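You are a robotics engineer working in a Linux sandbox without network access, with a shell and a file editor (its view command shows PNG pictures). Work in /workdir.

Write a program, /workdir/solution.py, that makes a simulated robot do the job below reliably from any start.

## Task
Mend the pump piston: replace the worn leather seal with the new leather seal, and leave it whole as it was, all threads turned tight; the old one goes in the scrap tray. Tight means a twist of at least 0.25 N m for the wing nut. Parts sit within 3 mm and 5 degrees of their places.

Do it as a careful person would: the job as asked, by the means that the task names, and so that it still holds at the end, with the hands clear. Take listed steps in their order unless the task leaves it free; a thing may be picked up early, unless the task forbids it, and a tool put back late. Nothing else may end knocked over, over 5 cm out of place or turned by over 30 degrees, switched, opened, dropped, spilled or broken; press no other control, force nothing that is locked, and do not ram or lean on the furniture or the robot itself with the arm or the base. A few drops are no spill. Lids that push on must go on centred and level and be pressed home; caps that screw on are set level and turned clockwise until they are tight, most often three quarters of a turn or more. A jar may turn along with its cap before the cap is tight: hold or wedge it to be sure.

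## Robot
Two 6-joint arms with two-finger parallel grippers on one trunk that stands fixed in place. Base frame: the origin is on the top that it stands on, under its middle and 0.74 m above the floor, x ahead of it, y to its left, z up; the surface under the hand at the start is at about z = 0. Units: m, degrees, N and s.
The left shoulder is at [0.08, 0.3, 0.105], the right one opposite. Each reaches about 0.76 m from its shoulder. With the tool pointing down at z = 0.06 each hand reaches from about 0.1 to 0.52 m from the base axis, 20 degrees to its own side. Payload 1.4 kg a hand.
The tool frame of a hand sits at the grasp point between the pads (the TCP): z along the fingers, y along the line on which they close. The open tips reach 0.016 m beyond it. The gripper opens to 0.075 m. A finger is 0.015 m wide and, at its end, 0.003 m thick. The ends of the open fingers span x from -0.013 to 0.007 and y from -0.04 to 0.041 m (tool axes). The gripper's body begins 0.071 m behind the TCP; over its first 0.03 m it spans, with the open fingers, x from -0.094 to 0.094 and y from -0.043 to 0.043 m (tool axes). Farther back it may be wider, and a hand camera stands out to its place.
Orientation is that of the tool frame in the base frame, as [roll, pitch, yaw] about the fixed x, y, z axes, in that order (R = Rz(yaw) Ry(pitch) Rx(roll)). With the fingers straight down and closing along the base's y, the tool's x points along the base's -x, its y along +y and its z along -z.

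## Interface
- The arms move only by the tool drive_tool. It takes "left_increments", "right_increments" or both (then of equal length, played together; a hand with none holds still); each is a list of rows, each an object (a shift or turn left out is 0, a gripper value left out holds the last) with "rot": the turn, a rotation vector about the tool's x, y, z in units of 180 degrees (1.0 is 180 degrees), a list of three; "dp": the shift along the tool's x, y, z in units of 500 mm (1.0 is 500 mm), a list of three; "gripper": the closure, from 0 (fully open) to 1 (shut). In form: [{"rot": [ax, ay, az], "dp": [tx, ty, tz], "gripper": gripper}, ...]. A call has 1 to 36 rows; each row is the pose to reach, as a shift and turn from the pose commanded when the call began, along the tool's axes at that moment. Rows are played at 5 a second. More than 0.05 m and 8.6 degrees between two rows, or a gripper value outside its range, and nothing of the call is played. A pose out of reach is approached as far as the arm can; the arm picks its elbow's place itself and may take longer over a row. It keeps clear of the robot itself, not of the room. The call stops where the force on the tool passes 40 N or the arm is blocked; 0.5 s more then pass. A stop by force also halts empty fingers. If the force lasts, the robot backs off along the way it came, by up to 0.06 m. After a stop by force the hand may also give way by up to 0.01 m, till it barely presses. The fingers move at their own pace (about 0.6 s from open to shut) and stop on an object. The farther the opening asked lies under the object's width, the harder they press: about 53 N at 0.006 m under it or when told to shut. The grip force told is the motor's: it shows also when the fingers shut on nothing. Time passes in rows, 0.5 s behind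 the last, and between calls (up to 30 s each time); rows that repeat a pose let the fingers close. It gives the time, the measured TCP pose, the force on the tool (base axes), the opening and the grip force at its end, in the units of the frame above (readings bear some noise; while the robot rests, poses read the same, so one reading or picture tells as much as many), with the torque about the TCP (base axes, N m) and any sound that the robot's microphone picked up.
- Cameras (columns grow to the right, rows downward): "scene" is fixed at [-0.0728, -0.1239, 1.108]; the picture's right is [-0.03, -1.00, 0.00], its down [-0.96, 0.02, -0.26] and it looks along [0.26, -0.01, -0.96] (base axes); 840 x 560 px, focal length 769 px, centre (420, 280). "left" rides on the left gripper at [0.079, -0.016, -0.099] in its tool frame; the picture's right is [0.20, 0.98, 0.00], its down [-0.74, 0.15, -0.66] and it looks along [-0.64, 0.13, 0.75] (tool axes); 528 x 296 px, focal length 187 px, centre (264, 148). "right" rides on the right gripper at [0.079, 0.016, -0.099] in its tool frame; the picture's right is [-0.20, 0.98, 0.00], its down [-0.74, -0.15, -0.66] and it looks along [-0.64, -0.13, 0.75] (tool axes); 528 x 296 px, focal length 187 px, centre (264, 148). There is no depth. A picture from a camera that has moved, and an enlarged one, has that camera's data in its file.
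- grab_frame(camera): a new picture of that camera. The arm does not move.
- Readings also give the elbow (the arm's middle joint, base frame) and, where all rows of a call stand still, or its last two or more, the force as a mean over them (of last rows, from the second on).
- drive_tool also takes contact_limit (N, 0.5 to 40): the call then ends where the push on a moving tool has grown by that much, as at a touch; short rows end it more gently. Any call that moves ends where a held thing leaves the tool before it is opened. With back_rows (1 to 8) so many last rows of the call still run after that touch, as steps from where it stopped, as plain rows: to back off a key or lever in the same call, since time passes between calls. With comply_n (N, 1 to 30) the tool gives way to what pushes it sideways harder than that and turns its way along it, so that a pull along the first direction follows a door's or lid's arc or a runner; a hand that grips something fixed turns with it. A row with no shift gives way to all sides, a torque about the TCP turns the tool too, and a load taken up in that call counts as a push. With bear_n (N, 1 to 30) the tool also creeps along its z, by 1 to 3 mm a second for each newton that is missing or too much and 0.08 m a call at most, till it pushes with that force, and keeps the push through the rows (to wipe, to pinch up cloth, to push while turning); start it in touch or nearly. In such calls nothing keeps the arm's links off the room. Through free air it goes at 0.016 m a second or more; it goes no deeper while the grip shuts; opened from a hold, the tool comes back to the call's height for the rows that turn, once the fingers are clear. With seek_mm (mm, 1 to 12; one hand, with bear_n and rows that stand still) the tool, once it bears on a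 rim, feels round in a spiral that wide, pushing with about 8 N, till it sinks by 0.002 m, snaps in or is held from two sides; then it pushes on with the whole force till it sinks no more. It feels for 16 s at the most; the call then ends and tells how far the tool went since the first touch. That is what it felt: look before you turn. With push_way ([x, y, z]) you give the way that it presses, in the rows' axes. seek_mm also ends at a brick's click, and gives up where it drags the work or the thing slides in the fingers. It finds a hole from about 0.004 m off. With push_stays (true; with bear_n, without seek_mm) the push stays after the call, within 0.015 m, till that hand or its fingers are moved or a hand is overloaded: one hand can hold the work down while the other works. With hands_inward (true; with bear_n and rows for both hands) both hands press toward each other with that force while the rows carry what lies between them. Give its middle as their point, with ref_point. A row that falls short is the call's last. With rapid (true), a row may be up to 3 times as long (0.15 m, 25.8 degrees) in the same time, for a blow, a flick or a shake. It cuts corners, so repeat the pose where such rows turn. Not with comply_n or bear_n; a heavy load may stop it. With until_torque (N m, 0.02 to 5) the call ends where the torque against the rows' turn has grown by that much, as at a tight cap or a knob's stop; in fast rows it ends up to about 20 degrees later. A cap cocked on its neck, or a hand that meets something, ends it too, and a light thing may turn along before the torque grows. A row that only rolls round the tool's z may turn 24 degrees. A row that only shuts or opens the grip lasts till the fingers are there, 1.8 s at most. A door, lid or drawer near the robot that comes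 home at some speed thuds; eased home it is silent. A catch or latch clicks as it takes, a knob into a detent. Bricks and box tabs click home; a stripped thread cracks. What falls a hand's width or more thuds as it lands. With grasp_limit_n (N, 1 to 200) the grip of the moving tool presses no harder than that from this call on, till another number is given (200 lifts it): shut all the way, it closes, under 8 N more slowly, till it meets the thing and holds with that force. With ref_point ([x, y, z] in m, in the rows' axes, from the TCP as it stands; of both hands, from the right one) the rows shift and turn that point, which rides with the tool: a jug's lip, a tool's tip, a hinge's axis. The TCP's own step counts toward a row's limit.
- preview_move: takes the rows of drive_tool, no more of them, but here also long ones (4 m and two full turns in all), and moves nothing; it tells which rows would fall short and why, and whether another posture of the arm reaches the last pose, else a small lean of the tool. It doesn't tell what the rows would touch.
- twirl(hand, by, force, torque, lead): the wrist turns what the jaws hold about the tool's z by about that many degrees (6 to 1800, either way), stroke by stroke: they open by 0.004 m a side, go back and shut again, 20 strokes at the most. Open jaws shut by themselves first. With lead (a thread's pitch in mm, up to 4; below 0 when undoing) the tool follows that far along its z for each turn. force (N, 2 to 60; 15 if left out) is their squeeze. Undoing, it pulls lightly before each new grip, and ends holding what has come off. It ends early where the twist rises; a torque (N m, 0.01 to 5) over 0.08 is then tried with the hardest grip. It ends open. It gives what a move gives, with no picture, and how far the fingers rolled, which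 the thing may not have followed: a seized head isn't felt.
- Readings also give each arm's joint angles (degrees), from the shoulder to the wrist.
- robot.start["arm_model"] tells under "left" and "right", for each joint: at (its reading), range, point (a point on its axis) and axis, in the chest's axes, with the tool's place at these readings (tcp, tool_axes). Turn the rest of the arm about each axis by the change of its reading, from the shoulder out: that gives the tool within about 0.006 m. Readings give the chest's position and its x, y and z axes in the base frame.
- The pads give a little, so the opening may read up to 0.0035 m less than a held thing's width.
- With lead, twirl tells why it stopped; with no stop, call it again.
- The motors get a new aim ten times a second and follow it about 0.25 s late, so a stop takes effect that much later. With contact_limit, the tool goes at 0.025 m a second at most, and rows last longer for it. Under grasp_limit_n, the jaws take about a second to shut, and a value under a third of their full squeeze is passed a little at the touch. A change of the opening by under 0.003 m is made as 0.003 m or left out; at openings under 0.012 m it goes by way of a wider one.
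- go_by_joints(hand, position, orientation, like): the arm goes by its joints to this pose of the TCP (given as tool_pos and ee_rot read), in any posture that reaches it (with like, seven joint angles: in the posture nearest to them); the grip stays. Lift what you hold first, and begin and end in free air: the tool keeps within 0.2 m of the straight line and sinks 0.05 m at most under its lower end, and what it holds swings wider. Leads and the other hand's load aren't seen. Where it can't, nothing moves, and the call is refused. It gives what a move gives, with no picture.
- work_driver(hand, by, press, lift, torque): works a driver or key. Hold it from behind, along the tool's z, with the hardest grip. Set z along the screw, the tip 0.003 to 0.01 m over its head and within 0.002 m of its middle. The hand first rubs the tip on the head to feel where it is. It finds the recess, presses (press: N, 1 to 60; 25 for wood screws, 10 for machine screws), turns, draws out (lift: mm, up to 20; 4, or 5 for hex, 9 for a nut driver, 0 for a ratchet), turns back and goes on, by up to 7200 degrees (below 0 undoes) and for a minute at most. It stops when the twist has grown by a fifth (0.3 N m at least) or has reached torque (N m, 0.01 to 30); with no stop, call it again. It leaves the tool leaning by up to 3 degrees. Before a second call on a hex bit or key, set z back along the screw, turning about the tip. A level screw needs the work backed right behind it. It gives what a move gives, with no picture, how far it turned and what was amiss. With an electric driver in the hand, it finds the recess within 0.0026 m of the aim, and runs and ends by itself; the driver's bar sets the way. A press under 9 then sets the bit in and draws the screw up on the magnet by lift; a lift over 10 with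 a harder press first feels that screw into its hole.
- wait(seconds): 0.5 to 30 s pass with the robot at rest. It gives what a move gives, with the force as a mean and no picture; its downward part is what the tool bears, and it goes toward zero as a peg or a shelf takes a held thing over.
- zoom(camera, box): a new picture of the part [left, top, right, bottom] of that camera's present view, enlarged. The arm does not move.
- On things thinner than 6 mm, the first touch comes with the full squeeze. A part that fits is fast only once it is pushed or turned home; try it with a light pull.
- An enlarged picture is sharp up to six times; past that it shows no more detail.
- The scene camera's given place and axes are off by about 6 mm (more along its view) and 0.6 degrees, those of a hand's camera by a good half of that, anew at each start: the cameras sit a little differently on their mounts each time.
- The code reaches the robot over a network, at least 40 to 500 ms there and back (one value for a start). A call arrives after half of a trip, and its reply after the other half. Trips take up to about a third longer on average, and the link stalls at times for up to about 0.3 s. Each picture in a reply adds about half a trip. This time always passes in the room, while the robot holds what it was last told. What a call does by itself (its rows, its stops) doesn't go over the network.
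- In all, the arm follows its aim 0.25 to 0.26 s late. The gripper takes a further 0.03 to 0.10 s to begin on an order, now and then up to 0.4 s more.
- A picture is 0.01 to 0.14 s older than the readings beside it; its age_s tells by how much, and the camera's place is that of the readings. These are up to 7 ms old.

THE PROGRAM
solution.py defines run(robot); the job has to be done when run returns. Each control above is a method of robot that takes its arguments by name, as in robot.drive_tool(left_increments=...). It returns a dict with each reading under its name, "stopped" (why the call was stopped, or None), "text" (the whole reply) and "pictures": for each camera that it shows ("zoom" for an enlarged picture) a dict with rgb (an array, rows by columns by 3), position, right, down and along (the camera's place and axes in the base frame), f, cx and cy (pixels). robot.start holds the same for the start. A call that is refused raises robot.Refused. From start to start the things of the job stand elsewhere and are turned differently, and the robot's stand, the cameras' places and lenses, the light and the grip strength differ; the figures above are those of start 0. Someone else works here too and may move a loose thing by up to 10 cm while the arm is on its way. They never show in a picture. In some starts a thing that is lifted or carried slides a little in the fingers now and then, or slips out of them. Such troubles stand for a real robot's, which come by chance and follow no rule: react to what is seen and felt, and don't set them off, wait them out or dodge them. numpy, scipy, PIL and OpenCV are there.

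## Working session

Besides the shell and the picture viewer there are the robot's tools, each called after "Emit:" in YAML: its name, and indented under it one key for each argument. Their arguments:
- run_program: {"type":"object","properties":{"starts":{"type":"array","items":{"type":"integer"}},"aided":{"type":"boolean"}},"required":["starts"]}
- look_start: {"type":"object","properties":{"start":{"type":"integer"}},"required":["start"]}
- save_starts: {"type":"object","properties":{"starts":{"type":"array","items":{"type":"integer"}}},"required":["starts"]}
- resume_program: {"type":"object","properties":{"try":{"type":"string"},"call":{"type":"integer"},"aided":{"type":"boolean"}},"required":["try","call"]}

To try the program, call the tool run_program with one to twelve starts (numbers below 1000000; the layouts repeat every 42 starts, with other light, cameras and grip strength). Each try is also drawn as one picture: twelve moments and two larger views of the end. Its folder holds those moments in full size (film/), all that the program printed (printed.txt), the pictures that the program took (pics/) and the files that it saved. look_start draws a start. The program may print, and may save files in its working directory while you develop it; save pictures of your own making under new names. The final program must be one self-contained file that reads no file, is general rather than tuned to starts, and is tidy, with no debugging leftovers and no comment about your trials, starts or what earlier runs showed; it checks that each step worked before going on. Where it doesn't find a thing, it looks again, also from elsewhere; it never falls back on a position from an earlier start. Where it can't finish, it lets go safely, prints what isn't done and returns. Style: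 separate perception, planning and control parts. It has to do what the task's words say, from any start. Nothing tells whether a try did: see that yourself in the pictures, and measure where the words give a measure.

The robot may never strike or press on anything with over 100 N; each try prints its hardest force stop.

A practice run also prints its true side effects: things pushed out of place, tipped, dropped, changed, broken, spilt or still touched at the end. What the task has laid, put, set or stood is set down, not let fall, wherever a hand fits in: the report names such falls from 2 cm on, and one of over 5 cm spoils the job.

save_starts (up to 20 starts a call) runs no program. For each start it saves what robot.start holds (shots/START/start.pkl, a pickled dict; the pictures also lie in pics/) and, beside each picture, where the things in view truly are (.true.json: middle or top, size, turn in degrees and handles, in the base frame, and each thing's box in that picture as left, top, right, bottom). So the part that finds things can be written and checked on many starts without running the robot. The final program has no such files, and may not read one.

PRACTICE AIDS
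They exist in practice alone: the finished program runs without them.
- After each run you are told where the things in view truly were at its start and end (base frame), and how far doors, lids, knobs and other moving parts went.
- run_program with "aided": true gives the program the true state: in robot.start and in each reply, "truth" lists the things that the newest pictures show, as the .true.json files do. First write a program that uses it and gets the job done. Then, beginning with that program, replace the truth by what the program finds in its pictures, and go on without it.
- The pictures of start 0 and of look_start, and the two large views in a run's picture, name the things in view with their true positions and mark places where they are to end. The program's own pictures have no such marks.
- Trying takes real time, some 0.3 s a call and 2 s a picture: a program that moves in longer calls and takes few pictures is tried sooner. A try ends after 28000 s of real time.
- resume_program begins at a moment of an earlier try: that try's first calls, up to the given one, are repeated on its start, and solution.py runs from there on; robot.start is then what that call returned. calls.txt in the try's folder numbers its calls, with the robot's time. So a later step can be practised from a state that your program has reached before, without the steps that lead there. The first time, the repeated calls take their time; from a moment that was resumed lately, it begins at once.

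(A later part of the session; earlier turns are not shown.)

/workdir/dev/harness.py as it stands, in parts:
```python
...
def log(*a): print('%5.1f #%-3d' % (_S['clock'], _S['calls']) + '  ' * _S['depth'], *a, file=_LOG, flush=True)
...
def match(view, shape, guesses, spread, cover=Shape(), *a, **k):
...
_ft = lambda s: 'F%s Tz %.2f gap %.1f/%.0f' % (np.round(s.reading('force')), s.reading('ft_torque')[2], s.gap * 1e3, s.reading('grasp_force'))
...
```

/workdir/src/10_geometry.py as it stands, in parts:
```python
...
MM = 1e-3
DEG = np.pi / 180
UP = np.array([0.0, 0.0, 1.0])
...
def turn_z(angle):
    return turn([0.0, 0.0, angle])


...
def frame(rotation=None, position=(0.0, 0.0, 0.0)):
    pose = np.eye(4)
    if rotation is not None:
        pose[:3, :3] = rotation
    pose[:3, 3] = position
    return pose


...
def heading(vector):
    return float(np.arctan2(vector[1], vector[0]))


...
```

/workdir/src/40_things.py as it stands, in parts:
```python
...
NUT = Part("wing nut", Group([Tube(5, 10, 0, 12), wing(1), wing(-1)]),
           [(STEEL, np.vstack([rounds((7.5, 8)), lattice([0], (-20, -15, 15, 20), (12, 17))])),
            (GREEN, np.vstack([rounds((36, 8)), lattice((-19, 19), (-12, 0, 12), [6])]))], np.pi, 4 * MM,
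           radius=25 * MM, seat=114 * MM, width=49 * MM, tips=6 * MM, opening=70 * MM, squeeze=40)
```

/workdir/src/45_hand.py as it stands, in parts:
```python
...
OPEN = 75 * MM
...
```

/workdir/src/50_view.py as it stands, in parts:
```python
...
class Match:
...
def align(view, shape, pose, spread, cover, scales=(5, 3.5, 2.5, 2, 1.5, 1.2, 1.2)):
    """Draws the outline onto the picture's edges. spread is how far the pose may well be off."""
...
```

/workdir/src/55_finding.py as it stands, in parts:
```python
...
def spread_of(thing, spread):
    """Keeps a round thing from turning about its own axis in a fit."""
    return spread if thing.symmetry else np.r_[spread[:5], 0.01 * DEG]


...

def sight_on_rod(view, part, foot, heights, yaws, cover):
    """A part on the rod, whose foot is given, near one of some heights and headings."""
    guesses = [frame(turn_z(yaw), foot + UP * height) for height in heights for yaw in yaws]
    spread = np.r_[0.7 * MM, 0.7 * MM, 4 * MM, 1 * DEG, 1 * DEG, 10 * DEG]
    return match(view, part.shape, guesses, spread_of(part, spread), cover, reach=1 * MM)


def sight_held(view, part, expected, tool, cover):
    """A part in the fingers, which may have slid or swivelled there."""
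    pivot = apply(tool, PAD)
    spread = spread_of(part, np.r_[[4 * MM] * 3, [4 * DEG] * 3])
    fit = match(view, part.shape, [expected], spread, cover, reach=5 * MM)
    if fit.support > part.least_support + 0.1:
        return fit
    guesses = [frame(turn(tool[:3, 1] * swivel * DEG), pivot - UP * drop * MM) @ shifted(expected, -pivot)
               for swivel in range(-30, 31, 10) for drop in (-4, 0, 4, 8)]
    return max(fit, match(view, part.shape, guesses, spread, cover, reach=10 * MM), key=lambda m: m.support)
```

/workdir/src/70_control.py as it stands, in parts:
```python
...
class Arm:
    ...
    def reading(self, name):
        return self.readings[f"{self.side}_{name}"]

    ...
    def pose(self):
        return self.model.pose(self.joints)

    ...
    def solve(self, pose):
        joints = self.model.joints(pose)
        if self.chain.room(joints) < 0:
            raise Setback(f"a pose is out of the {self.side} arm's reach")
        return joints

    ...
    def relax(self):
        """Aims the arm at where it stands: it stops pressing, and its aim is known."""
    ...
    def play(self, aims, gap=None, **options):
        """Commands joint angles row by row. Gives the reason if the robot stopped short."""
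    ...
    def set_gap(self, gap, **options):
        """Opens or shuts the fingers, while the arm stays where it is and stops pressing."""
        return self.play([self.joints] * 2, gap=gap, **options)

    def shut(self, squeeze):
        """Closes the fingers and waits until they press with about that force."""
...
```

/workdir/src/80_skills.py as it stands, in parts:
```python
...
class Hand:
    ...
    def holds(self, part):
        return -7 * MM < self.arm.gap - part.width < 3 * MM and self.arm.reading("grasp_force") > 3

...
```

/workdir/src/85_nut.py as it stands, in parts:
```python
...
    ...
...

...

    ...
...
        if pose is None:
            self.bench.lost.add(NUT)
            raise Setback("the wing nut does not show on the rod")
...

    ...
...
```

```bash
cd /workdir && cat src/85_nut.py src/90_job.py
```

```text
class NutTurner:
    """Turns the wing nut on the rod by half turns of one hand, which grips it across its wings.

    way is 1 to undo the nut and -1 to do it up."""

    MOST_STROKES = 40
    TWIST = 0.6

    def __init__(self, hand, way):
        self.hand, self.arm, self.bench = hand, hand.arm, hand.bench
        self.grip = grip_of(NUT, NUT_PITCH)
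        self.way = way
        self.middle = bearing(self.arm, self.bench.rod())
        self.end = self.middle + way * np.pi / 2
        self.foot = self.bench.rod()
        self.height, self.yaw = ROD_TOP, self.middle

    def pose_at(self, yaw, press=0.0):
        return turning_pose(self.arm, self.foot + UP * (self.height - press), yaw, self.grip)

    def hand_yaw(self):
        return self.middle + wrap(heading((self.arm.pose @ self.grip)[:3, 0]) - self.middle)

    def swing(self, to, step, press=0.0):
        """The joint angles that turn the hand about the rod to a heading."""
        start = self.hand_yaw()
        yaws = np.linspace(start, to, int(abs(to - start) / step) + 2)[1:]
        return [self.arm.solve(self.pose_at(yaw, press)) for yaw in yaws]

    def look(self, heights, yaws):
        self.foot, pose = self.hand.see_on_rod(NUT, heights, yaws)
        if pose is None:
            self.bench.lost.add(NUT)
            raise Setback("the wing nut does not show on the rod")
        self.height = pose[2, 3] - self.foot[2]
        self.yaw += wrap(heading(pose[:3, 0]) - self.yaw, np.pi)

    def approach(self):
        """Brings the open fingers down beside the nut, and sees how it stands."""
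        self.height = self.bench.height_of(NUT) + 5 * MM
        pose = self.pose_at(self.middle)
        self.hand.travel(self.hand.backed_off(pose))
        self.hand.slide(pose, free=True)
        self.yaw = self.middle - self.way * 15 * DEG
        self.look(NUT.seat + np.arange(0, 10, 3) * MM, np.arange(0, 180, 10) * DEG)

    def seize(self):
        """Turns the open hand to the wings and grips them."""
        arm = self.arm
        for _ in range(3):
            self.hand.check(arm.glide(self.swing(self.yaw, 21 * DEG), rapid=True))
            self.look([self.height], [self.yaw])
            if abs(self.hand_yaw() - self.yaw) < 5 * DEG:
                break
        arm.trim(apply(self.grip, UP * WING_TIPS), self.foot + UP * (self.height + WING_TIPS), 1.8 * MM)
        if arm.shut(NUT.squeeze) or not self.hand.holds(NUT):
            raise Setback("the fingers missed the nut's wings")

    def stroke(self, step, press=0.0, **options):
        """Turns the nut to the end of the hand's swing. Tells whether the twist stopped it."""
        start = self.hand_yaw()
        stopped = self.arm.glide(self.swing(self.end, step, press), free=False, rapid=step > 8 * DEG, **options)
        turned_by = self.hand_yaw() - start
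        self.yaw += turned_by
        self.height += THREAD_LEAD * turned_by / (2 * np.pi)
        if not self.hand.holds(NUT):
            raise Setback("the wings slid out of the fingers")
        if stopped and "torque" not in stopped:
            raise Setback(f"the turning hand stopped: {stopped}")
        return bool(stopped)

    def let_go(self):
        self.hand.check(self.arm.set_gap(OPEN))
        self.yaw -= self.way * np.pi

    def lifts_off(self):
        """Pulls lightly at the nut, and takes it clear of the rod if it comes."""
        arm = self.arm
        rest = arm.pose[2, 3]
        held = inverse(arm.pose) @ frame(turn_z(self.yaw), self.foot + UP * self.height)
        self.hand.check(arm.sink(-6 * MM))
        if arm.pose[2, 3] - rest < 3.5 * MM:
            return False
        arm.part, arm.grip = NUT, shifted(self.grip, (held[:3, 3] - self.grip[:3, 3]) * [1, 0, 1])
        del self.bench.poses[NUT]
        self.height = ROD_TOP + LIFT_OFF
        self.hand.slide(self.pose_at(self.hand_yaw()))
        return True

    def unscrew(self):
        self.approach()
        for count in range(self.MOST_STROKES):
            self.seize()
            self.stroke(21 * DEG if count else 6 * DEG)
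            if self.height > ROD_TOP - 7 * MM and self.lifts_off():
                return
            self.let_go()
        raise Setback("the wing nut does not come off")

    def start(self):
        """Sets the held nut on the rod's end and gives it its first turn."""
        arm = self.arm
        self.yaw = self.middle + 30 * DEG
        self.foot = self.hand.start_on_rod(self.yaw, 4 * MM)
        self.height = arm.load_pose[2, 3] - self.foot[2]
        self.grip = arm.grip
        self.stroke(6 * DEG, press=4 * MM)
        self.hand.let_go()

    def wrench(self):
        """Twists the nut a little at a time. Tells whether it withstands the full twist."""
        arm = self.arm
        roll = np.eye(6)[5] * DEG
        for _ in range(12):
            rest = arm.joints
            self.hand.check(arm.play([rest + 5 * roll, rest + 9 * roll, rest + 9 * roll, rest + 9 * roll]))
            twist = abs(arm.reading("ft_torque")[2])
            self.yaw -= arm.joints[5] - rest[5]
            if twist > self.TWIST and self.hand.holds(NUT):
                return True
            if self.way * (self.hand_yaw() - self.end) > 0:
                break
        return False

    def screw_down(self):
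        """Runs the nut down fast, slows before it seats, and twists it tight."""
        self.approach()
        for _ in range(self.MOST_STROKES):
            self.seize()
            near = self.height - NUT.seat < 1.8 * MM
            if self.stroke(3 * DEG if near else 21 * DEG, until_torque=0.2 if near else 0.4) and self.wrench():
                self.hand.check(self.arm.play([self.arm.joints]) or self.arm.set_gap(OPEN))
                self.look([self.height], [self.yaw])
                self.hand.slide(self.hand.backed_off(self.arm.pose))
                return
            self.let_go()
        raise Setback("the wing nut does not get tight")


# ======================================================================== the job

class Job:
    """Does, one after another, whichever step the state of the bench calls for."""

    MOST_SETBACKS = 3
    OLD_STACK = [WORN_SEAL, FOLLOWER, SPACER, NUT]
    NEW_STACK = [NEW_SEAL, FOLLOWER, SPACER, NUT]

    def __init__(self, robot):
        self.bench = Bench()
        self.scene = Camera(robot, "scene")
        left, right = Arm(robot, "left"), Arm(robot, "right")
        self.hands = [Hand(left, right, self.bench), Hand(right, left, self.bench)]
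        self.fitter = None
        self.tight = self.inspected = False

    # ---- finding things

    def overview(self):
        for hand in self.hands:
            hand.stow()
        return self.scene.picture(self.scene.whole.pose)

    def survey(self):
        bench, best = self.bench, {}
        bench.views = [self.overview()]
        for view, thing in itertools.product(bench.views, (PISTON, NEW_SEAL, TRAY, LEAFLET)):
            for score, fit in candidates(view, thing, np.array([0.3, 0.0, 0.0]), 0.62)[:1]:
                if score > best.get(thing, 0.1):
                    best[thing] = score
                    bench.stand(thing, shifted(fit.pose, -UP * fit.pose[2, 3]))
        self.stack_up()
        view = self.scene.picture(self.scene.whole.pose, around(bench.poses[PISTON], 90, 0, 140))
        fit = match(view, bench.piston_shape(), turned(bench.poses[PISTON], range(-20, 21, 5)),
                    np.r_[20 * MM, 20 * MM, 0.1 * MM, 0.01 * DEG, 0.01 * DEG, 15 * DEG], reach=30 * MM)
        if fit.support > 0.4:
            bench.stand(PISTON, fit.pose)
            self.stack_up()
        self.fitter = min(self.hands, key=lambda hand: (strain_at_nut(hand.arm, bench.rod()),
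                                                        np.linalg.norm(hand.arm.chain.base - bench.rod())))

    def stack_up(self):
        for part in self.OLD_STACK:
            self.bench.poses[part] = shifted(self.bench.poses[PISTON], UP * part.seat)

    def find(self, thing):
        bench = self.bench
        place = bench.poses[thing][:3, 3]
        hands = sorted(self.hands, key=lambda hand: (not hand.arm.model.sightings, hand.stowed))
        hand = self.call(hands[0])
        if isinstance(thing, Part) and np.linalg.norm((place - bench.rod())[:2]) < 30 * MM:
            if hand.view_from_above(bench.rod(70 * MM), 220 * MM):
                heights = np.arange(thing.seat, ROD_TOP + MM, 4 * MM)
                yaws = np.arange(0, thing.symmetry + DEG, 10 * DEG)
                if hand.see_on_rod(thing, heights, yaws)[1] is not None:
                    bench.lost.discard(thing)
                    return
        bench.poses[thing] = frame(None, place * [1, 1, 0])
        if hand.view_from_above(place * [1, 1, 0], 260 * MM) and hand.see_on_table(thing):
            bench.lost.discard(thing)
            return
        found = candidates(self.overview(), thing, np.array([0.3, 0.0, 0.0]), 0.62)
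        if not found or found[0][0] < 0.15:
            raise Setback(f"the {thing.name} is nowhere to be seen")
        bench.stand(thing, shifted(found[0][1].pose, -UP * found[0][1].pose[2, 3]))
        bench.lost.discard(thing)

    # ---- choosing

    def call(self, hand):
        """Gives a hand the bench to itself, ready for fine work."""
        for other in self.hands:
            if other is not hand:
                other.stow()
        if len(hand.arm.model.sightings) < 3:
            hand.calibrate()
        return hand

    def parking_stations(self, hand, part):
        for spot in itertools.islice(parking_spots(self.bench, self.fitter.arm, part), 40):
            yield Station(spot, 30 * MM, hand.obstacles(without=[part]))

    def choose(self, part, goals_of):
        """The hand, and the lean of its fingers, that best carry a part to one of its goals."""
        options = []
        for hand in self.hands:
            source = hand.station_of(part)
            for goal in goals_of(hand):
                merit, pitch = plan_carry(hand.arm, part, source, goal)
                options.append((merit * (1 if hand.arm.model.sightings else 0.3), pitch, hand))
        merit, pitch, hand = max(options, key=lambda option: option[0])
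        return (hand, pitch) if merit > 0 else (None, None)

    # ---- steps

    def park(self, hand):
        """Puts the held part on a bare place of the table."""
        part = hand.arm.part
        hand.see_held()
        stations = self.parking_stations(hand, part)
        station = next((s for s in stations if best_yaw(hand.arm, part, hand.arm.grip, s)[0] > 0.5), None)
        if station is None:
            raise Setback(f"there is no room to put the {part.name} aside")
        hand.set_down(station)
        if not hand.see_on_table(part):
            self.bench.lost.add(part)

    def put_aside(self, part):
        """Takes a part off the rod, or from an awkward place, to where the fitting hand reaches it."""
        if part is NUT and part in self.bench.stack():
            hand = self.call(self.fitter)
            NutTurner(hand, 1).unscrew()
        else:
            hand, pitch = self.choose(part, lambda h: itertools.islice(self.parking_stations(h, part), 0, 12, 4))
            if hand is None:
                raise Setback(f"no hand can take the {part.name}")
            self.call(hand).take(part, pitch)
        self.park(hand)

    def scrap(self, part):
        def goals_of(hand):
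            return tray_stations(self.bench, hand.arm, hand.obstacles(without=[part, TRAY]))

        hand, pitch = self.choose(part, goals_of)
        if hand is None:
            return self.put_aside(part)
        self.call(hand).take(part, pitch)
        hand.see_held()
        if not (hand.view_from_above(self.bench.poses[TRAY][:3, 3], 220 * MM) and hand.see_on_table(TRAY)):
            self.bench.lost.add(TRAY)
            raise Setback("the tray does not show")
        hand.set_down(max(goals_of(hand), key=lambda goal: best_yaw(hand.arm, part, hand.arm.grip, goal)))
        hand.arm.picture()

    def fit(self, part):
        hand, pitch = self.choose(part, lambda hand: [hand.rod_station(part, part.seat)])
        if hand is None:
            return self.put_aside(part)
        self.call(hand).take(part, pitch)
        hand.see_held()
        hand.put_on_rod()

    def start_nut(self):
        hand = self.call(self.fitter)
        hand.take(NUT, NUT_PITCH)
        hand.see_held()
        NutTurner(hand, -1).start()

    def tighten(self):
        NutTurner(self.call(self.fitter), -1).screw_down()
        self.tight = True

    def inspect(self):
        self.overview()
        self.inspected = True

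    def next_step(self):
        """The step to take now, with its arguments; None when the job is done."""
        bench = self.bench
        if self.fitter is None:
            return self.survey, ()
        for hand in self.hands:
            if hand.arm.part:
                return self.park, (hand,)
        if bench.lost:
            return self.find, (next(iter(bench.lost)),)
        stack = bench.stack()
        in_order = all(part is wanted and (part is NUT or bench.is_seated(part))
                       for part, wanted in zip(stack, self.NEW_STACK))
        if not in_order:
            return (self.scrap if stack[-1] is WORN_SEAL else self.put_aside), (stack[-1],)
        if not bench.is_in_tray(WORN_SEAL):
            return self.scrap, (WORN_SEAL,)
        if len(stack) < 3:
            return self.fit, (self.NEW_STACK[len(stack)],)
        if NUT not in stack:
            return self.start_nut, ()
        if not self.tight:
            return self.tighten, ()
        return None if self.inspected else (self.inspect, ())

    def recover(self):
        for hand in self.hands:
            if not hand.stowed:
                hand.retreat()

    def work(self, refusal):
        setbacks, troubled = 0, False
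        while setbacks < self.MOST_SETBACKS:
            try:
                if troubled:
                    troubled = False
                    self.recover()
                step = self.next_step()
                if step is None:
                    return True
                step[0](*step[1])
            except (Setback, refusal) as setback:
                print(f"Setback: {setback}")
                setbacks, troubled = setbacks + 1, True
        return False


def run(robot):
    Job(robot).work(robot.Refused)
```

```bash
cd /workdir && cat dev/harness.py dev/lib.py dev/lg.sh dev/data.py build.sh; ls runs; tail -20 runs/015_start8/calls.txt
```

```text
# ---- development harness
import pickle as _pk, time as _time, os as _os, json as _json, glob as _glob, io as _io
np.set_printoptions(precision=2, suppress=True, linewidth=200)
_LOG = open('log.txt', 'w'); _S = dict(clock=0, calls=0, pic=0, depth=0, fits=[], job=None, robot=None)
def log(*a): print('%5.1f #%-3d' % (_S['clock'], _S['calls']) + '  ' * _S['depth'], *a, file=_LOG, flush=True)
class _Spy:
    def __init__(s, r): s.r = r; s.start = r.start; s.Refused = r.Refused
    def __getattr__(s, n):
        f = getattr(s.r, n)
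        def g(**k):
            try: r = f(**k)
            except s.Refused as e:
                _S['calls'] += 1; log('REFUSED', n, e); raise
            _S['calls'] += 1; _S['clock'] = r.get('clock', _S['clock'])
            x = [l for l in r['text'].split('\n') if l and not l.startswith(('clock', 'left_', 'right_', 'chest ', 'left joints allow', 'right joints allow'))]
            if n in ('drive_tool', 'go_by_joints', 'wait') and (x or r['stopped']): log('!!', n, r['stopped'] if str(r['stopped']) not in r['text'] else '', ' | '.join(x)[:400])
            return r
        return g
def _name(shape):
    for t in (PISTON, TRAY, LEAFLET, NEW_SEAL, FOLLOWER, SPACER, NUT):
        if t.shape is shape: return t.name.split()[-1]
    return 'stack' if isinstance(shape, Group) and shape.members[0][0] is PISTON.shape else 'fingers'
_match = match; _IMS = {}
def match(view, shape, guesses, spread, cover=Shape(), *a, **k):
    m = _match(view, shape, guesses, spread, cover, *a, **k)
    if not hasattr(view, 'tag'): view.tag = _S['calls']
    if view.tag not in _IMS:
        _IMS.clear(); _IMS[view.tag] = cv2.resize(view.rgb, None, fx=2, fy=2)[..., ::-1].copy(); cv2.imwrite('raw%03d.png' % view.tag, view.rgb[..., ::-1], [cv2.IMWRITE_PNG_COMPRESSION, 1])
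    im = _IMS[view.tag]
    col = (255, 255, 0) if m.support > 0.4 else (0, 0, 255)
    for u in view.project(edges_in_sight(view, shape, m.pose, cover)[0]) * 2: cv2.circle(im, tuple(int(x) for x in np.round((u - 0.5) * 16)), 13, col, -1, cv2.LINE_AA, 4)
    cv2.imwrite('fit%03d.jpg' % view.tag, im)
    g = min(guesses, key=lambda g: np.linalg.norm(difference(m.pose, g) * [1, 1, 1, .03, .03, .03]))
    log('match', _name(shape), 'pic', view.tag, 'sup %.2f seen %.2f' % (m.support, m.seen), 'at', (m.pose[:3, 3] * 1e3).round(1), 'd', (difference(m.pose, g) * ([1e3] * 3 + [57.3] * 3)).round(1))
    _S['fits'].append(dict(tag=view.tag, name=_name(shape), pose=m.pose, guess=g, cam=view.pose, f=view.focal, c=view.centre, support=m.support, tools=[(h.arm.side, h.arm.pose, h.arm.gap, h.arm.part and h.arm.part.name, h.arm.grip) for h in _S['job'].hands], poses={t.name: p for t, p in _S['job'].bench.poses.items()}))
    return m
def _fmt(x):
    if isinstance(x, Thing): return x.name
    if isinstance(x, Hand): return x.arm.side
    if isinstance(x, Station): return 'St%s' % (x.position * 1e3).round(0)
    if isinstance(x, np.ndarray): return str(((x[:3, 3] if x.shape == (4, 4) else x) * 1e3).round(1)) if x.shape in ((4, 4), (3,)) else '.'
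    if isinstance(x, (tuple, list)): return '(' + ' '.join(map(_fmt, x[:4])) + ')'
    if isinstance(x, float): return '%.3f' % x
    return str(x) if isinstance(x, (int, str, bool, type(None), np.bool_)) else '.'
def _trace(cls, names, after=None):
    for n in names:
        if not hasattr(cls, n): continue
        def wrap_(f, n=n):
            def g(self, *a, **k):
                if after is None: log(n, *map(_fmt, a))
                _S['depth'] += 1; c0 = _S['calls']
                try: r = f(self, *a, **k)
                except Exception as e:
                    _S['depth'] -= 1
                    if not getattr(e, 'told', 0): e.told = 1; log('SETBACK in', n, e)
                    raise
                _S['depth'] -= 1
                if after: log(n, after(self, r, *a, **k))
                elif r is not None: log('->', _fmt(r))
                return r
            return g
        setattr(cls, n, wrap_(getattr(cls, n)))
_ft = lambda s: 'F%s Tz %.2f gap %.1f/%.0f' % (np.round(s.reading('force')), s.reading('ft_torque')[2], s.gap * 1e3, s.reading('grasp_force'))
_trace(Arm, ['glide'], lambda s, r, path, *a, **k: '%s n%d err %s q %s at %s %s' % (s.side[0], len(path), (difference(s.pose, s.model.pose(path[-1]))[:3] * 1e3).round(1), ((s.joints - path[-1]) / DEG).round(1), (s.pose[:3, 3] * 1e3).round(0), _ft(s)))
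_trace(Arm, ['trim'], lambda s, r, p, t, tol: '%s err %s' % (r, ((apply(s.pose, p) - t) * 1e3).round(1)))
_trace(Arm, ['set_gap', 'shut'], lambda s, r, *a, **k: _ft(s))
_trace(Hand, ['see_held'], lambda s, r, *a, **k: '%s grip %s tilt %.1f at %s' % (r, (s.arm.grip[:3, 3] * 1e3).round(1), angle_between(s.arm.load_pose[:3, 2], UP) / DEG, (s.arm.load_pose[:3, 3] * 1e3).round(1)))
_trace(NutTurner, ['look'], lambda s, r, *a, **k: 'foot %s height %.2f yaw %.1f hand %.1f' % ((s.foot * 1e3).round(1), s.height * 1e3, (s.yaw - s.middle) / DEG, (s.hand_yaw() - s.middle) / DEG))
_quiet = ('see_held', 'obstacles', 'check', 'holds', 'travel', 'slide', 'piston_picture', 'station_of', 'rod_station', 'backed_off', 'swing', 'view_from_above', 'see_rod', 'heading_at', 'see_on_rod', 'stack_up', 'call', 'next_step', 'work', 'parking_stations', 'pose_at', 'hand_yaw', 'look', 'seize', 'stroke', 'see_rod_and_held')
for _c in (Hand, Job, NutTurner): _trace(_c, [n for n in vars(_c) if not n.startswith('_') and callable(getattr(_c, n)) and n not in _quiet and (_c, n) != (NutTurner, 'let_go')])
_G = globals()
class _P(_pk.Pickler):
    def persistent_id(s, o):
        if isinstance(o, _Spy): return 'robot'
        if isinstance(o, type) and _G.get(o.__name__) is o and o.__module__ == __name__: return o.__name__
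        if isinstance(o, Thing): return next(k for k, v in _G.items() if v is o and k.isupper())
class _U(_pk.Unpickler):
    def persistent_load(s, i): return _S['robot'] if i == 'robot' else _G[i]
View.__getstate__ = lambda s: {k: v for k, v in s.__dict__.items() if k not in ('edge_maps', 'tints', 'smooth')}
def _set(s, d): s.__dict__.update(d); s.smooth = cv2.GaussianBlur(s.rgb.astype(np.float32), (0, 0), 0.7)
View.__setstate__ = _set
def checkpoint():
    with open('state%03d.pkl' % _S['calls'], 'wb') as f: _P(f).dump(_S['job'])
    _pk.dump(_S['fits'], open('fits.pkl', 'wb'))
_next = Job.next_step
def _step(self):
    _S['job'] = self; checkpoint(); return _next(self)
Job.next_step = _step
_run = run
def run(robot):
    t = _time.time(); _S['robot'] = spy = _Spy(robot)
    try:
        if robot.start.get('clock', 1) > 0:
            path = open('/workdir/dev/resume.txt').read().strip()
            _S['job'] = job = _U(open('/workdir/runs/' + path, 'rb')).load(); _S['calls'] = int(path[-7:-4]); _S['clock'] = robot.start.get('clock', 0)
            _G.get('experiment', lambda job, robot: job.work(robot.Refused))(job, spy)
        else: _run(spy)
    finally:
        _pk.dump(_S['fits'], open('fits.pkl', 'wb')); log('end; real %.0f cpu %.0f' % (_time.time() - t, _time.process_time()))
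        for h in _S['job'].hands: log(h.arm.side, 'errors', h.arm.model.errors / h.arm.model.SPREAD, 'lead', (h.arm.lead / DEG).ravel(), 'break', (h.arm.breakaway / DEG)[:, [1, 3, 4]].ravel())
import glob
from data import *
for _f in sorted(glob.glob('/workdir/src/*.py')): exec(compile(open(_f).read(),_f,'exec'))
def draw(v,X,col=(0,255,255),im=None,k=1,r=10):
    im=cv2.resize(v.rgb,None,fx=k,fy=k,interpolation=cv2.INTER_CUBIC) if im is None else im
    for u in v.project(X)*k:
        if np.abs(u).max()<5e3: cv2.circle(im,tuple(int(x) for x in np.round((u-0.5)*16)),r,col,-1,cv2.LINE_AA,4)
    return im
def drawshape(v,shape,pose,cover=Shape(),col=(0,255,255),im=None,k=1,r=10): return draw(v,edges_in_sight(v,shape,pose,cover)[0],col,im,k,r)
def tpose(t): return frame(turn_z(np.radians(t['yaw']+90)),t['centre'][:2]+[t['foot_top_z'][0]])
def crop(v,im,P,h,k=1):
    c=(v.project(np.array(P,float))*k).astype(int); im=np.pad(im,((2*h,2*h),(2*h,2*h),(0,0))); c=np.clip(c,-h,np.array(im.shape[1::-1])-3*h)
    return im[c[1]+h:c[1]+3*h,c[0]+h:c[0]+3*h]
def fitview(run,f):
    rgb=cv2.imread(f'/workdir/runs/{run}/raw{f["tag"]:03d}.png')[...,::-1].copy()
    return View(dict(rgb=rgb,f=f['f'],cx=f['c'][0],cy=f['c'][1],right=f['cam'][:3,0],down=f['cam'][:3,1],along=f['cam'][:3,2],position=f['cam'][:3,3]))
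def fits(run): return pickle.load(open(f'/workdir/runs/{run}/fits.pkl','rb'))
def fcover(f): return Group([(fingers_shape(g),p) for s,p,g,*_ in f['tools']])
def refine(build,p0,cases,sig=1.0,symmetric=True,prior=1.0):
    """cases: (view,pose,cover); Gauss-Newton over shape parameters and poses"""
    p=np.array(p0,float); poses=[c[1] for c in cases]
    for scale in (3,2.5,2,2,1.5,1.5,1.2,1.2):
        H=np.eye(len(p))/prior**2; g=(np.array(p0)-p)/prior**2; sup=[]
        for i,(v,_,cover) in enumerate(cases):
            m=align(v,build(p),poses[i],np.r_[[3*MM]*3,2*DEG,2*DEG,(0.01 if symmetric else 3)*DEG],cover,(scale,scale)); poses[i]=T=m.pose; sup.append(m.support)
            eye=apply(inverse(T),v.eye)
            def pts(q): return [np.vstack(c) for c in zip(*build(q).edges(eye))]
            X,t=pts(p); ok=~build(p).hides(X,eye)&~cover.hides(apply(T,X),v.eye)&v.inside(v.project(apply(T,X)))
            W=apply(T,X[ok]); u=v.project(W); n=v.normals(W,t[ok]@T[:3,:3].T); off,c=v.nearest_edges(u,n,scale)
            w=np.minimum(c/10,1)*(c>2)/(1+(off/(0.5*scale))**2); J=[]
            for k in range(len(p)):
                X2=pts(p+1e-4*np.eye(len(p))[k])[0]
                if len(X2)!=len(X): X2=2*X-pts(p-1e-4*np.eye(len(p))[k])[0]
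                J.append(((v.project(apply(T,X2[ok]))-u)*n).sum(1)/1e-4)
            for k in range(6): J.append(((v.project(apply(displaced(T,np.eye(6)[k]*1e-6),X[ok]))-u)*n).sum(1)/1e-6)
            J=np.array(J).T; A=J.T*w@J; b=J.T*w@off; N=len(p); A[N:,N:]+=np.diag(1/np.r_[[2*MM]*3,[1*DEG]*3]**2)
            S=A[:N,N:]@np.linalg.inv(A[N:,N:]); H+=A[:N,:N]-S@A[N:,:N]; g+=b[:N]-S@b[N:]
        p=p+np.linalg.solve(H,g)
    print(p,'sd',np.sqrt(np.diag(np.linalg.inv(H))),'support',np.array(sup)); return p,poses
class _U(pickle.Unpickler):
    def persistent_load(s,i): return None if i=='robot' else globals()[i]
def _set(s, d): s.__dict__.update(d); s.smooth = cv2.GaussianBlur(s.rgb.astype(np.float32), (0, 0), 0.7)
View.__setstate__=_set
def state(run,k=-1):
    fs=sorted(glob.glob(f'/workdir/runs/{run}/state*.pkl')); f=fs[k] if k<len(fs) and k<20 else f'/workdir/runs/{run}/state{k:03d}.pkl'
    return _U(open(f,'rb')).load()
#!/bin/bash
# lg.sh run from-pattern [n] : compact log
sed -n "/$2/,\$p" /workdir/runs/$1/log.txt | grep -v "match stack\|trim True\|sup 0\.[0-3].* seen 1.00\| stow$\|set_gap" | sed 's/ q \[[^]]*\]//; s/  */ /g; s/\[ /[/g; s/ \]/]/g; s/\. / /g; s/\.\]/]/g' | cut -c1-${4:-150} | head -${3:-100}
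import sys,glob,json,pickle,os
sys.path.insert(0,'/workdir/dev')
import numpy as np,cv2
from sheet import sheet
np.set_printoptions(precision=2,suppress=True,linewidth=170)
STARTS=[s for s in range(40) if s!=28]
def load(s):
    st=pickle.load(open(f'/workdir/shots/{s}/start.pkl','rb')); T={}
    for f in glob.glob(f'/workdir/shots/{s}/pics/*.true.json'):
        d=json.load(open(f)); d=d if isinstance(d,list) else d.get('things',d)
        for t in d:
            if 'centre' in t: T[t['name']]=t
    return st,T
def pic(path):
    p=json.load(open(path+'.json')); p['rgb']=cv2.imread(path+'.png')[...,::-1].copy(); return p
#!/bin/bash
# usage: build.sh [extra files appended]
cd /workdir; cat src/*.py "$@" > solution.py; python -c "
import ast;ast.parse(open('solution.py').read())"; python -m pyflakes solution.py 2>/dev/null | head; wc -l solution.py
002_start1
003_start10
003_start8
005_start10
006_start10
007_start10
007_start20
007_start8
008_start10
008_start8
009_start10
010_start10
011_start10
012_start10
013_start10
014_start10
014_start8
015_start0
015_start1
015_start10
015_start8
387 644.5 s zoom
388 646.6 s drive_tool
389 650.0 s drive_tool
390 651.2 s drive_tool
391 654.2 s drive_tool
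392 654.5 s zoom
393 656.6 s drive_tool
394 659.6 s drive_tool
395 660.8 s drive_tool
396 663.8 s drive_tool
397 664.1 s zoom
398 666.2 s drive_tool
399 669.4 s drive_tool
400 671.0 s drive_tool
401 674.0 s drive_tool
402 674.3 s zoom
403 676.4 s drive_tool
404 678.5 s drive_tool
405 679.6 s go_by_joints
406 681.4 s drive_tool
```

```bash
cd /workdir && tail -32 runs/015_start8/log.txt | cut -c1-260; ls runs/015_start8 | head -50 | tr '\n' ' '; cat runs/015_start8/printed.txt | tail
```

```text
650.0 #389     glide r n9 err [-0.5  1.9  1.6] q [ 0.4 -0.  -0.4 -0.  -0.1 -1.4] at [ 312. -175.  141.] F[2. 1. 2.] Tz 0.14 gap 48.5/40
651.2 #390     set_gap F[1. 1. 1.] Tz -0.04 gap 74.7/0
654.2 #391     glide r n9 err [-0.6 -0.8  3.1] q [-0.1 -0.5 -0.2  0.2 -0.   0.7] at [ 313. -179.  141.] F[-2. -0. -2.] Tz -0.09 gap 74.7/0
654.2 #392       match stack pic 392 sup 0.63 seen 0.94 at [ 313.1 -176.6   -0.5] d [ 0.2 -0.1 -0.4  0.2  0.1 -0. ]
654.2 #392       match nut pic 392 sup 0.80 seen 1.00 at [ 313.3 -177.5  117. ] d [-0.  -0.5  1.2  0.1  0.2  0.5]
654.2 #392     look foot [ 313.3 -177.    -0.5] height 117.51 yaw 93.0 hand 91.8
654.2 #392     trim True err [-0.6 -1.3  1.6]
656.6 #393     shut F[-3. -0. -0.] Tz 0.00 gap 48.5/39
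659.6 #394     glide r n9 err [-0.5  1.7  0.8] q [ 0.1  0.3 -0.5  0.2 -0.4 -1.5] at [ 312. -175.  140.] F[3. 2. 3.] Tz 0.13 gap 48.5/39
660.8 #395     set_gap F[1. 2. 2.] Tz -0.04 gap 75.1/0
663.8 #396     glide r n9 err [ 0.  -1.   1.6] q [-0.1 -0.4 -0.  -0.   0.1  0.4] at [ 314. -179.  141.] F[-3. -0.  0.] Tz -0.05 gap 75.1/0
663.8 #397       match stack pic 397 sup 0.64 seen 0.93 at [ 313.1 -176.8   -0.7] d [ 0.1 -0.3 -0.6  0.2  0.1 -0. ]
663.8 #397       match nut pic 397 sup 0.83 seen 1.00 at [ 313.2 -178.   116.2] d [ 0.  -0.7  0.1 -0.4  0.5  0.5]
663.8 #397     look foot [ 313.2 -177.3   -0.7] height 116.86 yaw 93.2 hand 92.2
663.8 #397     trim True err [ 0.1 -0.8  1.7]
666.2 #398     shut F[1. 0. 2.] Tz -0.03 gap 48.5/38
669.4 #399     glide r n9 err [-0.5  1.7  0.7] q [ 0.2 -0.1 -0.1 -0.2 -0.3 -1.2] at [ 312. -175.  140.] F[-1.  0.  0.] Tz 0.08 gap 48.5/38
671.0 #400     set_gap F[-0.  1.  0.] Tz -0.01 gap 75.1/0
674.0 #401     glide r n9 err [-0.6 -0.7  3. ] q [-0.1 -0.6 -0.1  0.   0.   0.6] at [ 313. -179.  141.] F[-2. -2. -2.] Tz -0.10 gap 75.1/0
674.0 #402       match stack pic 402 sup 0.65 seen 0.93 at [ 312.9 -176.4   -0.6] d [-0.   0.  -0.5  0.2  0.1  0. ]
674.0 #402       match nut pic 402 sup 0.76 seen 1.00 at [ 313.2 -178.   116.1] d [ 0.1 -1.1  0.6 -0.4  0.3  0.3]
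674.0 #402     look foot [ 313.1 -176.9   -0.6] height 116.69 yaw 92.7 hand 91.7
674.0 #402     trim True err [-0.6 -1.1  2.3]
676.4 #403     shut F[-0.  2.  1.] Tz -0.03 gap 48.5/37
678.5 #404       !! drive_tool  stopped in row 6 (right hand): the torque grew by the amount asked; the commanded pose is now the measured one
678.5 #404     glide r n9 err [-1.4 -0.3  1.4] q [  3.1  -0.7   0.7 -10.3  -9.9 -86.7] at [ 311. -176.  140.] F[-1.  3.  0.] Tz -0.52 gap 47.7/30
678.5 #404     wrench
681.4 #406       !! drive_tool  stopped in row 4 (right hand): the held thing left the tool; the commanded pose is now the measured one
681.4 #406     SETBACK in wrench the right arm stopped: stopped in row 4 (right hand): the held thing left the tool; the commanded pose is now the measured one
681.4 #406 end; real 1107 cpu 54
681.4 #406 left errors [0. 0. 0. 0. 0. 0. 0. 0. 0. 0. 0. 0. 0. 0. 0.] lead [0.3  0.78 1.2  1.03 1.15 1.   0.4  0.85 0.58 1.15 1.15 1.  ] break [1.7 1.7 1.7 1.7 1.7 1.7]
681.4 #406 right errors [ 0.78 -0.17  0.05  1.23  1.19 -1.23  0.88  0.34 -1.05 -0.23 -0.13 -0.93 -0.48  0.9  -0.2 ] lead [0.39 1.61 1.54 1.32 1.36 1.6  0.64 0.88 0.66 1.36 1.45 0.99] break [1.55 1.74 1.77 1.28 1.22 1.85]
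calls.txt film film.png fit005.jpg fit006.jpg fit008.jpg fit010.jpg fit012.jpg fit014.jpg fit016.jpg fit018.jpg fit021.jpg fit023.jpg fit029.jpg fit034.jpg fit039.jpg fit044.jpg fit049.jpg fit054.jpg fit059.jpg fit065.jpg fit071.jpg fit077.jpg fit083.jpg fit089.jpg fit094.jpg fit096.jpg fit100.jpg fit106.jpg fit108.jpg fit112.jpg fit118.jpg fit120.jpg fit124.jpg fit131.jpg fit133.jpg fit135.jpg fit137.jpg fit141.jpg fit143.jpg fit145.jpg fit150.jpg fit152.jpg fit154.jpg fit160.jpg fit170.jpg fit172.jpg fit178.jpg fit180.jpg fit184.jpg Setback: the tray does not show
Setback: the follower does not go onto the rod
Setback: the right arm stopped: stopped in row 4 (right hand): the held thing left the tool; the commanded pose is now the measured one
```

```bash
cd /workdir && python - <<'E'
import re
p='src/55_finding.py'; s=open(p).read()
s=s.replace("spread = np.r_[0.7 * MM, 0.7 * MM, 4 * MM, 1 * DEG, 1 * DEG, 10 * DEG]","spread = np.r_[0.03 * MM, 0.03 * MM, 4 * MM, 0.05 * DEG, 0.05 * DEG, 10 * DEG]")
open(p,'w').write(s)
E
cat > dev/x2.py <<'E'
def experiment(job, robot):
    for h in job.hands: h.arm.readings = robot.start; h.arm.command = None
    hand = job.fitter; arm = hand.arm
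    t = NutTurner(hand, -1); t.height = 116 * MM; t.yaw = t.hand_yaw()
    t.look([t.height], [t.yaw])
    arm.shut(200)
    def show(tag):
        log(tag, 'cmd %.1f hand %.1f' % ((yaw - t.middle) / DEG, (t.hand_yaw() - t.middle) / DEG), _ft(arm), 'T', arm.reading('ft_torque'))
    yaw = t.hand_yaw()
    for i in range(70):
        yaw -= (10 if i < 5 else 2.5) * DEG
        q = arm.solve(t.pose_at(yaw))
        st = arm.play([q, q, q]); show('in')
        tw = abs(arm.reading('ft_torque')[2])
        if i % 4 == 0 or tw > 0.4:
            y0 = t.yaw; t.yaw = t.hand_yaw()
            try: t.look([t.height], [t.yaw + k * DEG for k in (0, 5, 10, 15)])
            except Setback: pass
        if st or not hand.holds(NUT) or tw > 1.3: break
    arm.relax(); show('relaxed')
    arm.set_gap(OPEN)
    t.look([t.height], [t.hand_yaw() + k * DEG for k in range(0, 60, 10)])
    t.seize(); arm.shut(200); yaw = t.hand_yaw()
    for i in range(22):
        yaw += 2 * DEG
        q = arm.solve(t.pose_at(yaw))
        st = arm.play([q, q, q]); show('out')
        if st or not hand.holds(NUT): break
    arm.set_gap(OPEN)
    t.look([t.height], [t.hand_yaw() + k * DEG for k in range(-30, 30, 10)])
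E
echo 015_start8/state340.pkl > dev/resume.txt; ./build.sh dev/harness.py dev/x2.py
```

```text
1970 solution.py
```

Emit:
resume_program:
  try: "015_start8"
  call: 402

```text
start 8: the program crashed; ended at 675 s after 1 calls; force stops 0; side effects: none; picture: runs/016_start8/film.png
truly, at the start (base frame, m): piston body middle [0.31, -0.18, 0.059], turned -90.0 degrees; new leather seal middle [0.489, 0.059, 0.009], turned 88.0 degrees; follower middle [0.31, -0.18, 0.089], turned -90.0 degrees; spacer middle [0.31, -0.18, 0.108], turned -90.0 degrees; wing nut middle [0.31, -0.18, 0.126], turned -90.0 degrees; worn leather seal middle [0.31, -0.18, 0.081], turned -90.0 degrees; scrap tray top [0.34, -0.45, 0.004], turned -90.0 degrees; leaflet middle [0.606, -0.292, 0.133], turned -94.0 degrees; scrap tray middle [0.34, -0.45, 0.015], turned -90.0 degrees; bench oiler middle [0.67, 0.36, 0.086], turned -60.0 degrees; tallow tin middle [0.68, 0.24, 0.023], turned -80.0 degrees
truly, at the end (base frame, m): piston body middle [0.31, -0.18, 0.059], turned -90.0 degrees; new leather seal middle [0.31, -0.18, 0.081], turned 73.0 degrees; follower middle [0.31, -0.18, 0.089], turned -85.0 degrees; spacer middle [0.31, -0.18, 0.108], turned -89.0 degrees; wing nut middle [0.31, -0.18, 0.126], turned 28.0 degrees; worn leather seal middle [0.34, -0.453, 0.013], turned -53.0 degrees; scrap tray top [0.34, -0.45, 0.004], turned -90.0 degrees; scrap tray middle [0.34, -0.45, 0.015], turned -90.0 degrees; leaflet middle [0.606, -0.292, 0.133], turned -94.0 degrees; filter lid middle [0.163, 0.82, 0.022], turned -90.0 degrees; breakfast tray middle [0.285, 0.845, 0.013], turned -90.0 degrees
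Traceback (most recent call last):
  File "solution.py", line 1936, in run
    _G.get('experiment', lambda job, robot: job.work(robot.Refused))(job, spy)
    ~~~~~~~~~~~~~~~~~~~~~~~~~~~~~~~~~~~~~~~~~~~~~~~~~~~~~~~~~~~~~~~~^^^^^^^^^^
  File "solution.py", line 1945, in experiment
    t.look([t.height], [t.yaw])
    ~~~~~~^^^^^^^^^^^^^^^^^^^^^
  File "solution.py", line 1892, in g
    try: r = f(self, *a, **k)
             ~^^^^^^^^^^^^^^^
  File "solution.py", line 1527, in look
    raise Setback("the wing nut does not show on the rod")
<run_path>.Setback: the wing nut does not show on the rod
```

```bash
cd /workdir; cut -c1-220 runs/016_start8/log.txt; ls runs/016_start8
```

```text
674.3 #341   match stack pic 341 sup 0.63 seen 0.93 at [ 313.3 -177.    -0.6] d [ 0.4 -0.5 -0.5  0.3  0.1 -0. ]
674.3 #341   match nut pic 341 sup 0.38 seen 1.00 at [ 312.6 -179.   116.2] d [-0.6 -1.8  0.7 -0.   0.  -1. ]
674.3 #341 SETBACK in look the wing nut does not show on the rod
674.3 #341 end; real 1 cpu 2
674.3 #341 left errors [0. 0. 0. 0. 0. 0. 0. 0. 0. 0. 0. 0. 0. 0. 0.] lead [0.3  0.78 1.2  1.03 1.15 1.   0.4  0.85 0.58 1.15 1.15 1.  ] break [1.7 1.7 1.7 1.7 1.7 1.7]
674.3 #341 right errors [ 0.78 -0.2   0.06  1.24  1.17 -1.23  0.89  0.34 -1.07 -0.29 -0.16 -0.9  -0.35  0.92 -0.19] lead [0.39 1.61 1.71 1.44 1.19 1.11 0.27 0.88 0.77 1.34 1.45 0.99] break [1.55 1.58 1.77 1.3  1.22 1.85]
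calls.txt
film
film.png
fit341.jpg
fits.pkl
log.txt
pics
printed.txt
raw341.png
solution.py
```

```bash
cd /workdir && python - <<'E'
p='src/55_finding.py'; s=open(p).read()
old=s[s.index("def sight_on_rod"):s.index("def sight_held")]
new='''def sight_on_rod(view, part, foot, heights, yaws, cover):
    """A part on the rod, whose foot is given, near one of some heights and headings."""
    guesses = [frame(turn_z(yaw), foot + UP * height) for height in heights for yaw in yaws]
    loose = np.r_[0.7 * MM, 0.7 * MM, 4 * MM, 1 * DEG, 1 * DEG, 10 * DEG]
    fit = match(view, part.shape, guesses, spread_of(part, loose), cover, reach=1 * MM)
    on_axis = frame(turn_z(heading(fit.pose[:3, 0])), np.r_[foot[:2], fit.pose[2, 3]])
    strict = loose * [0.04, 0.04, 1, 0.05, 0.05, 1]
    return Match(align(view, part.shape, on_axis, spread_of(part, strict), cover).pose, fit.support, fit.seen)


'''
s=s.replace(old,new)
open(p,'w').write(s)
p='dev/x2.py'; s=open(p).read()
s=s.replace("    t.look([t.height], [t.yaw])\n    arm.shut","    try: t.look([t.height], [t.yaw])\n    except Setback: pass\n    arm.shut")
open(p,'w').write(s)
E
./build.sh dev/harness.py dev/x2.py
```

```text
1974 solution.py
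```

Emit:
resume_program:
  try: "015_start8"
  call: 402

```text
start 8: the program ran to its end; ended at 790 s after 95 calls; force stops 0; side effects: none; picture: runs/017_start8/film.png
truly, at the start (base frame, m): piston body middle [0.31, -0.18, 0.059], turned -90.0 degrees; new leather seal middle [0.489, 0.059, 0.009], turned 88.0 degrees; follower middle [0.31, -0.18, 0.089], turned -90.0 degrees; spacer middle [0.31, -0.18, 0.108], turned -90.0 degrees; wing nut middle [0.31, -0.18, 0.126], turned -90.0 degrees; worn leather seal middle [0.31, -0.18, 0.081], turned -90.0 degrees; scrap tray top [0.34, -0.45, 0.004], turned -90.0 degrees; leaflet middle [0.606, -0.292, 0.133], turned -94.0 degrees; scrap tray middle [0.34, -0.45, 0.015], turned -90.0 degrees; bench oiler middle [0.67, 0.36, 0.086], turned -60.0 degrees; tallow tin middle [0.68, 0.24, 0.023], turned -80.0 degrees
truly, at the end (base frame, m): piston body middle [0.31, -0.18, 0.059], turned -90.0 degrees; new leather seal middle [0.31, -0.18, 0.081], turned 72.0 degrees; follower middle [0.31, -0.18, 0.089], turned -86.0 degrees; spacer middle [0.31, -0.18, 0.108], turned -89.0 degrees; wing nut middle [0.31, -0.18, 0.126], turned -19.0 degrees; worn leather seal middle [0.34, -0.453, 0.013], turned -53.0 degrees; scrap tray top [0.34, -0.45, 0.004], turned -90.0 degrees; scrap tray middle [0.34, -0.45, 0.015], turned -90.0 degrees; leaflet middle [0.606, -0.292, 0.133], turned -94.0 degrees; guest cup middle [0.261, 0.781, 0.042], turned -135.0 degrees; filter lid middle [0.163, 0.82, 0.022], turned -90.0 degrees; breakfast tray middle [0.285, 0.845, 0.013], turned -90.0 degrees
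```

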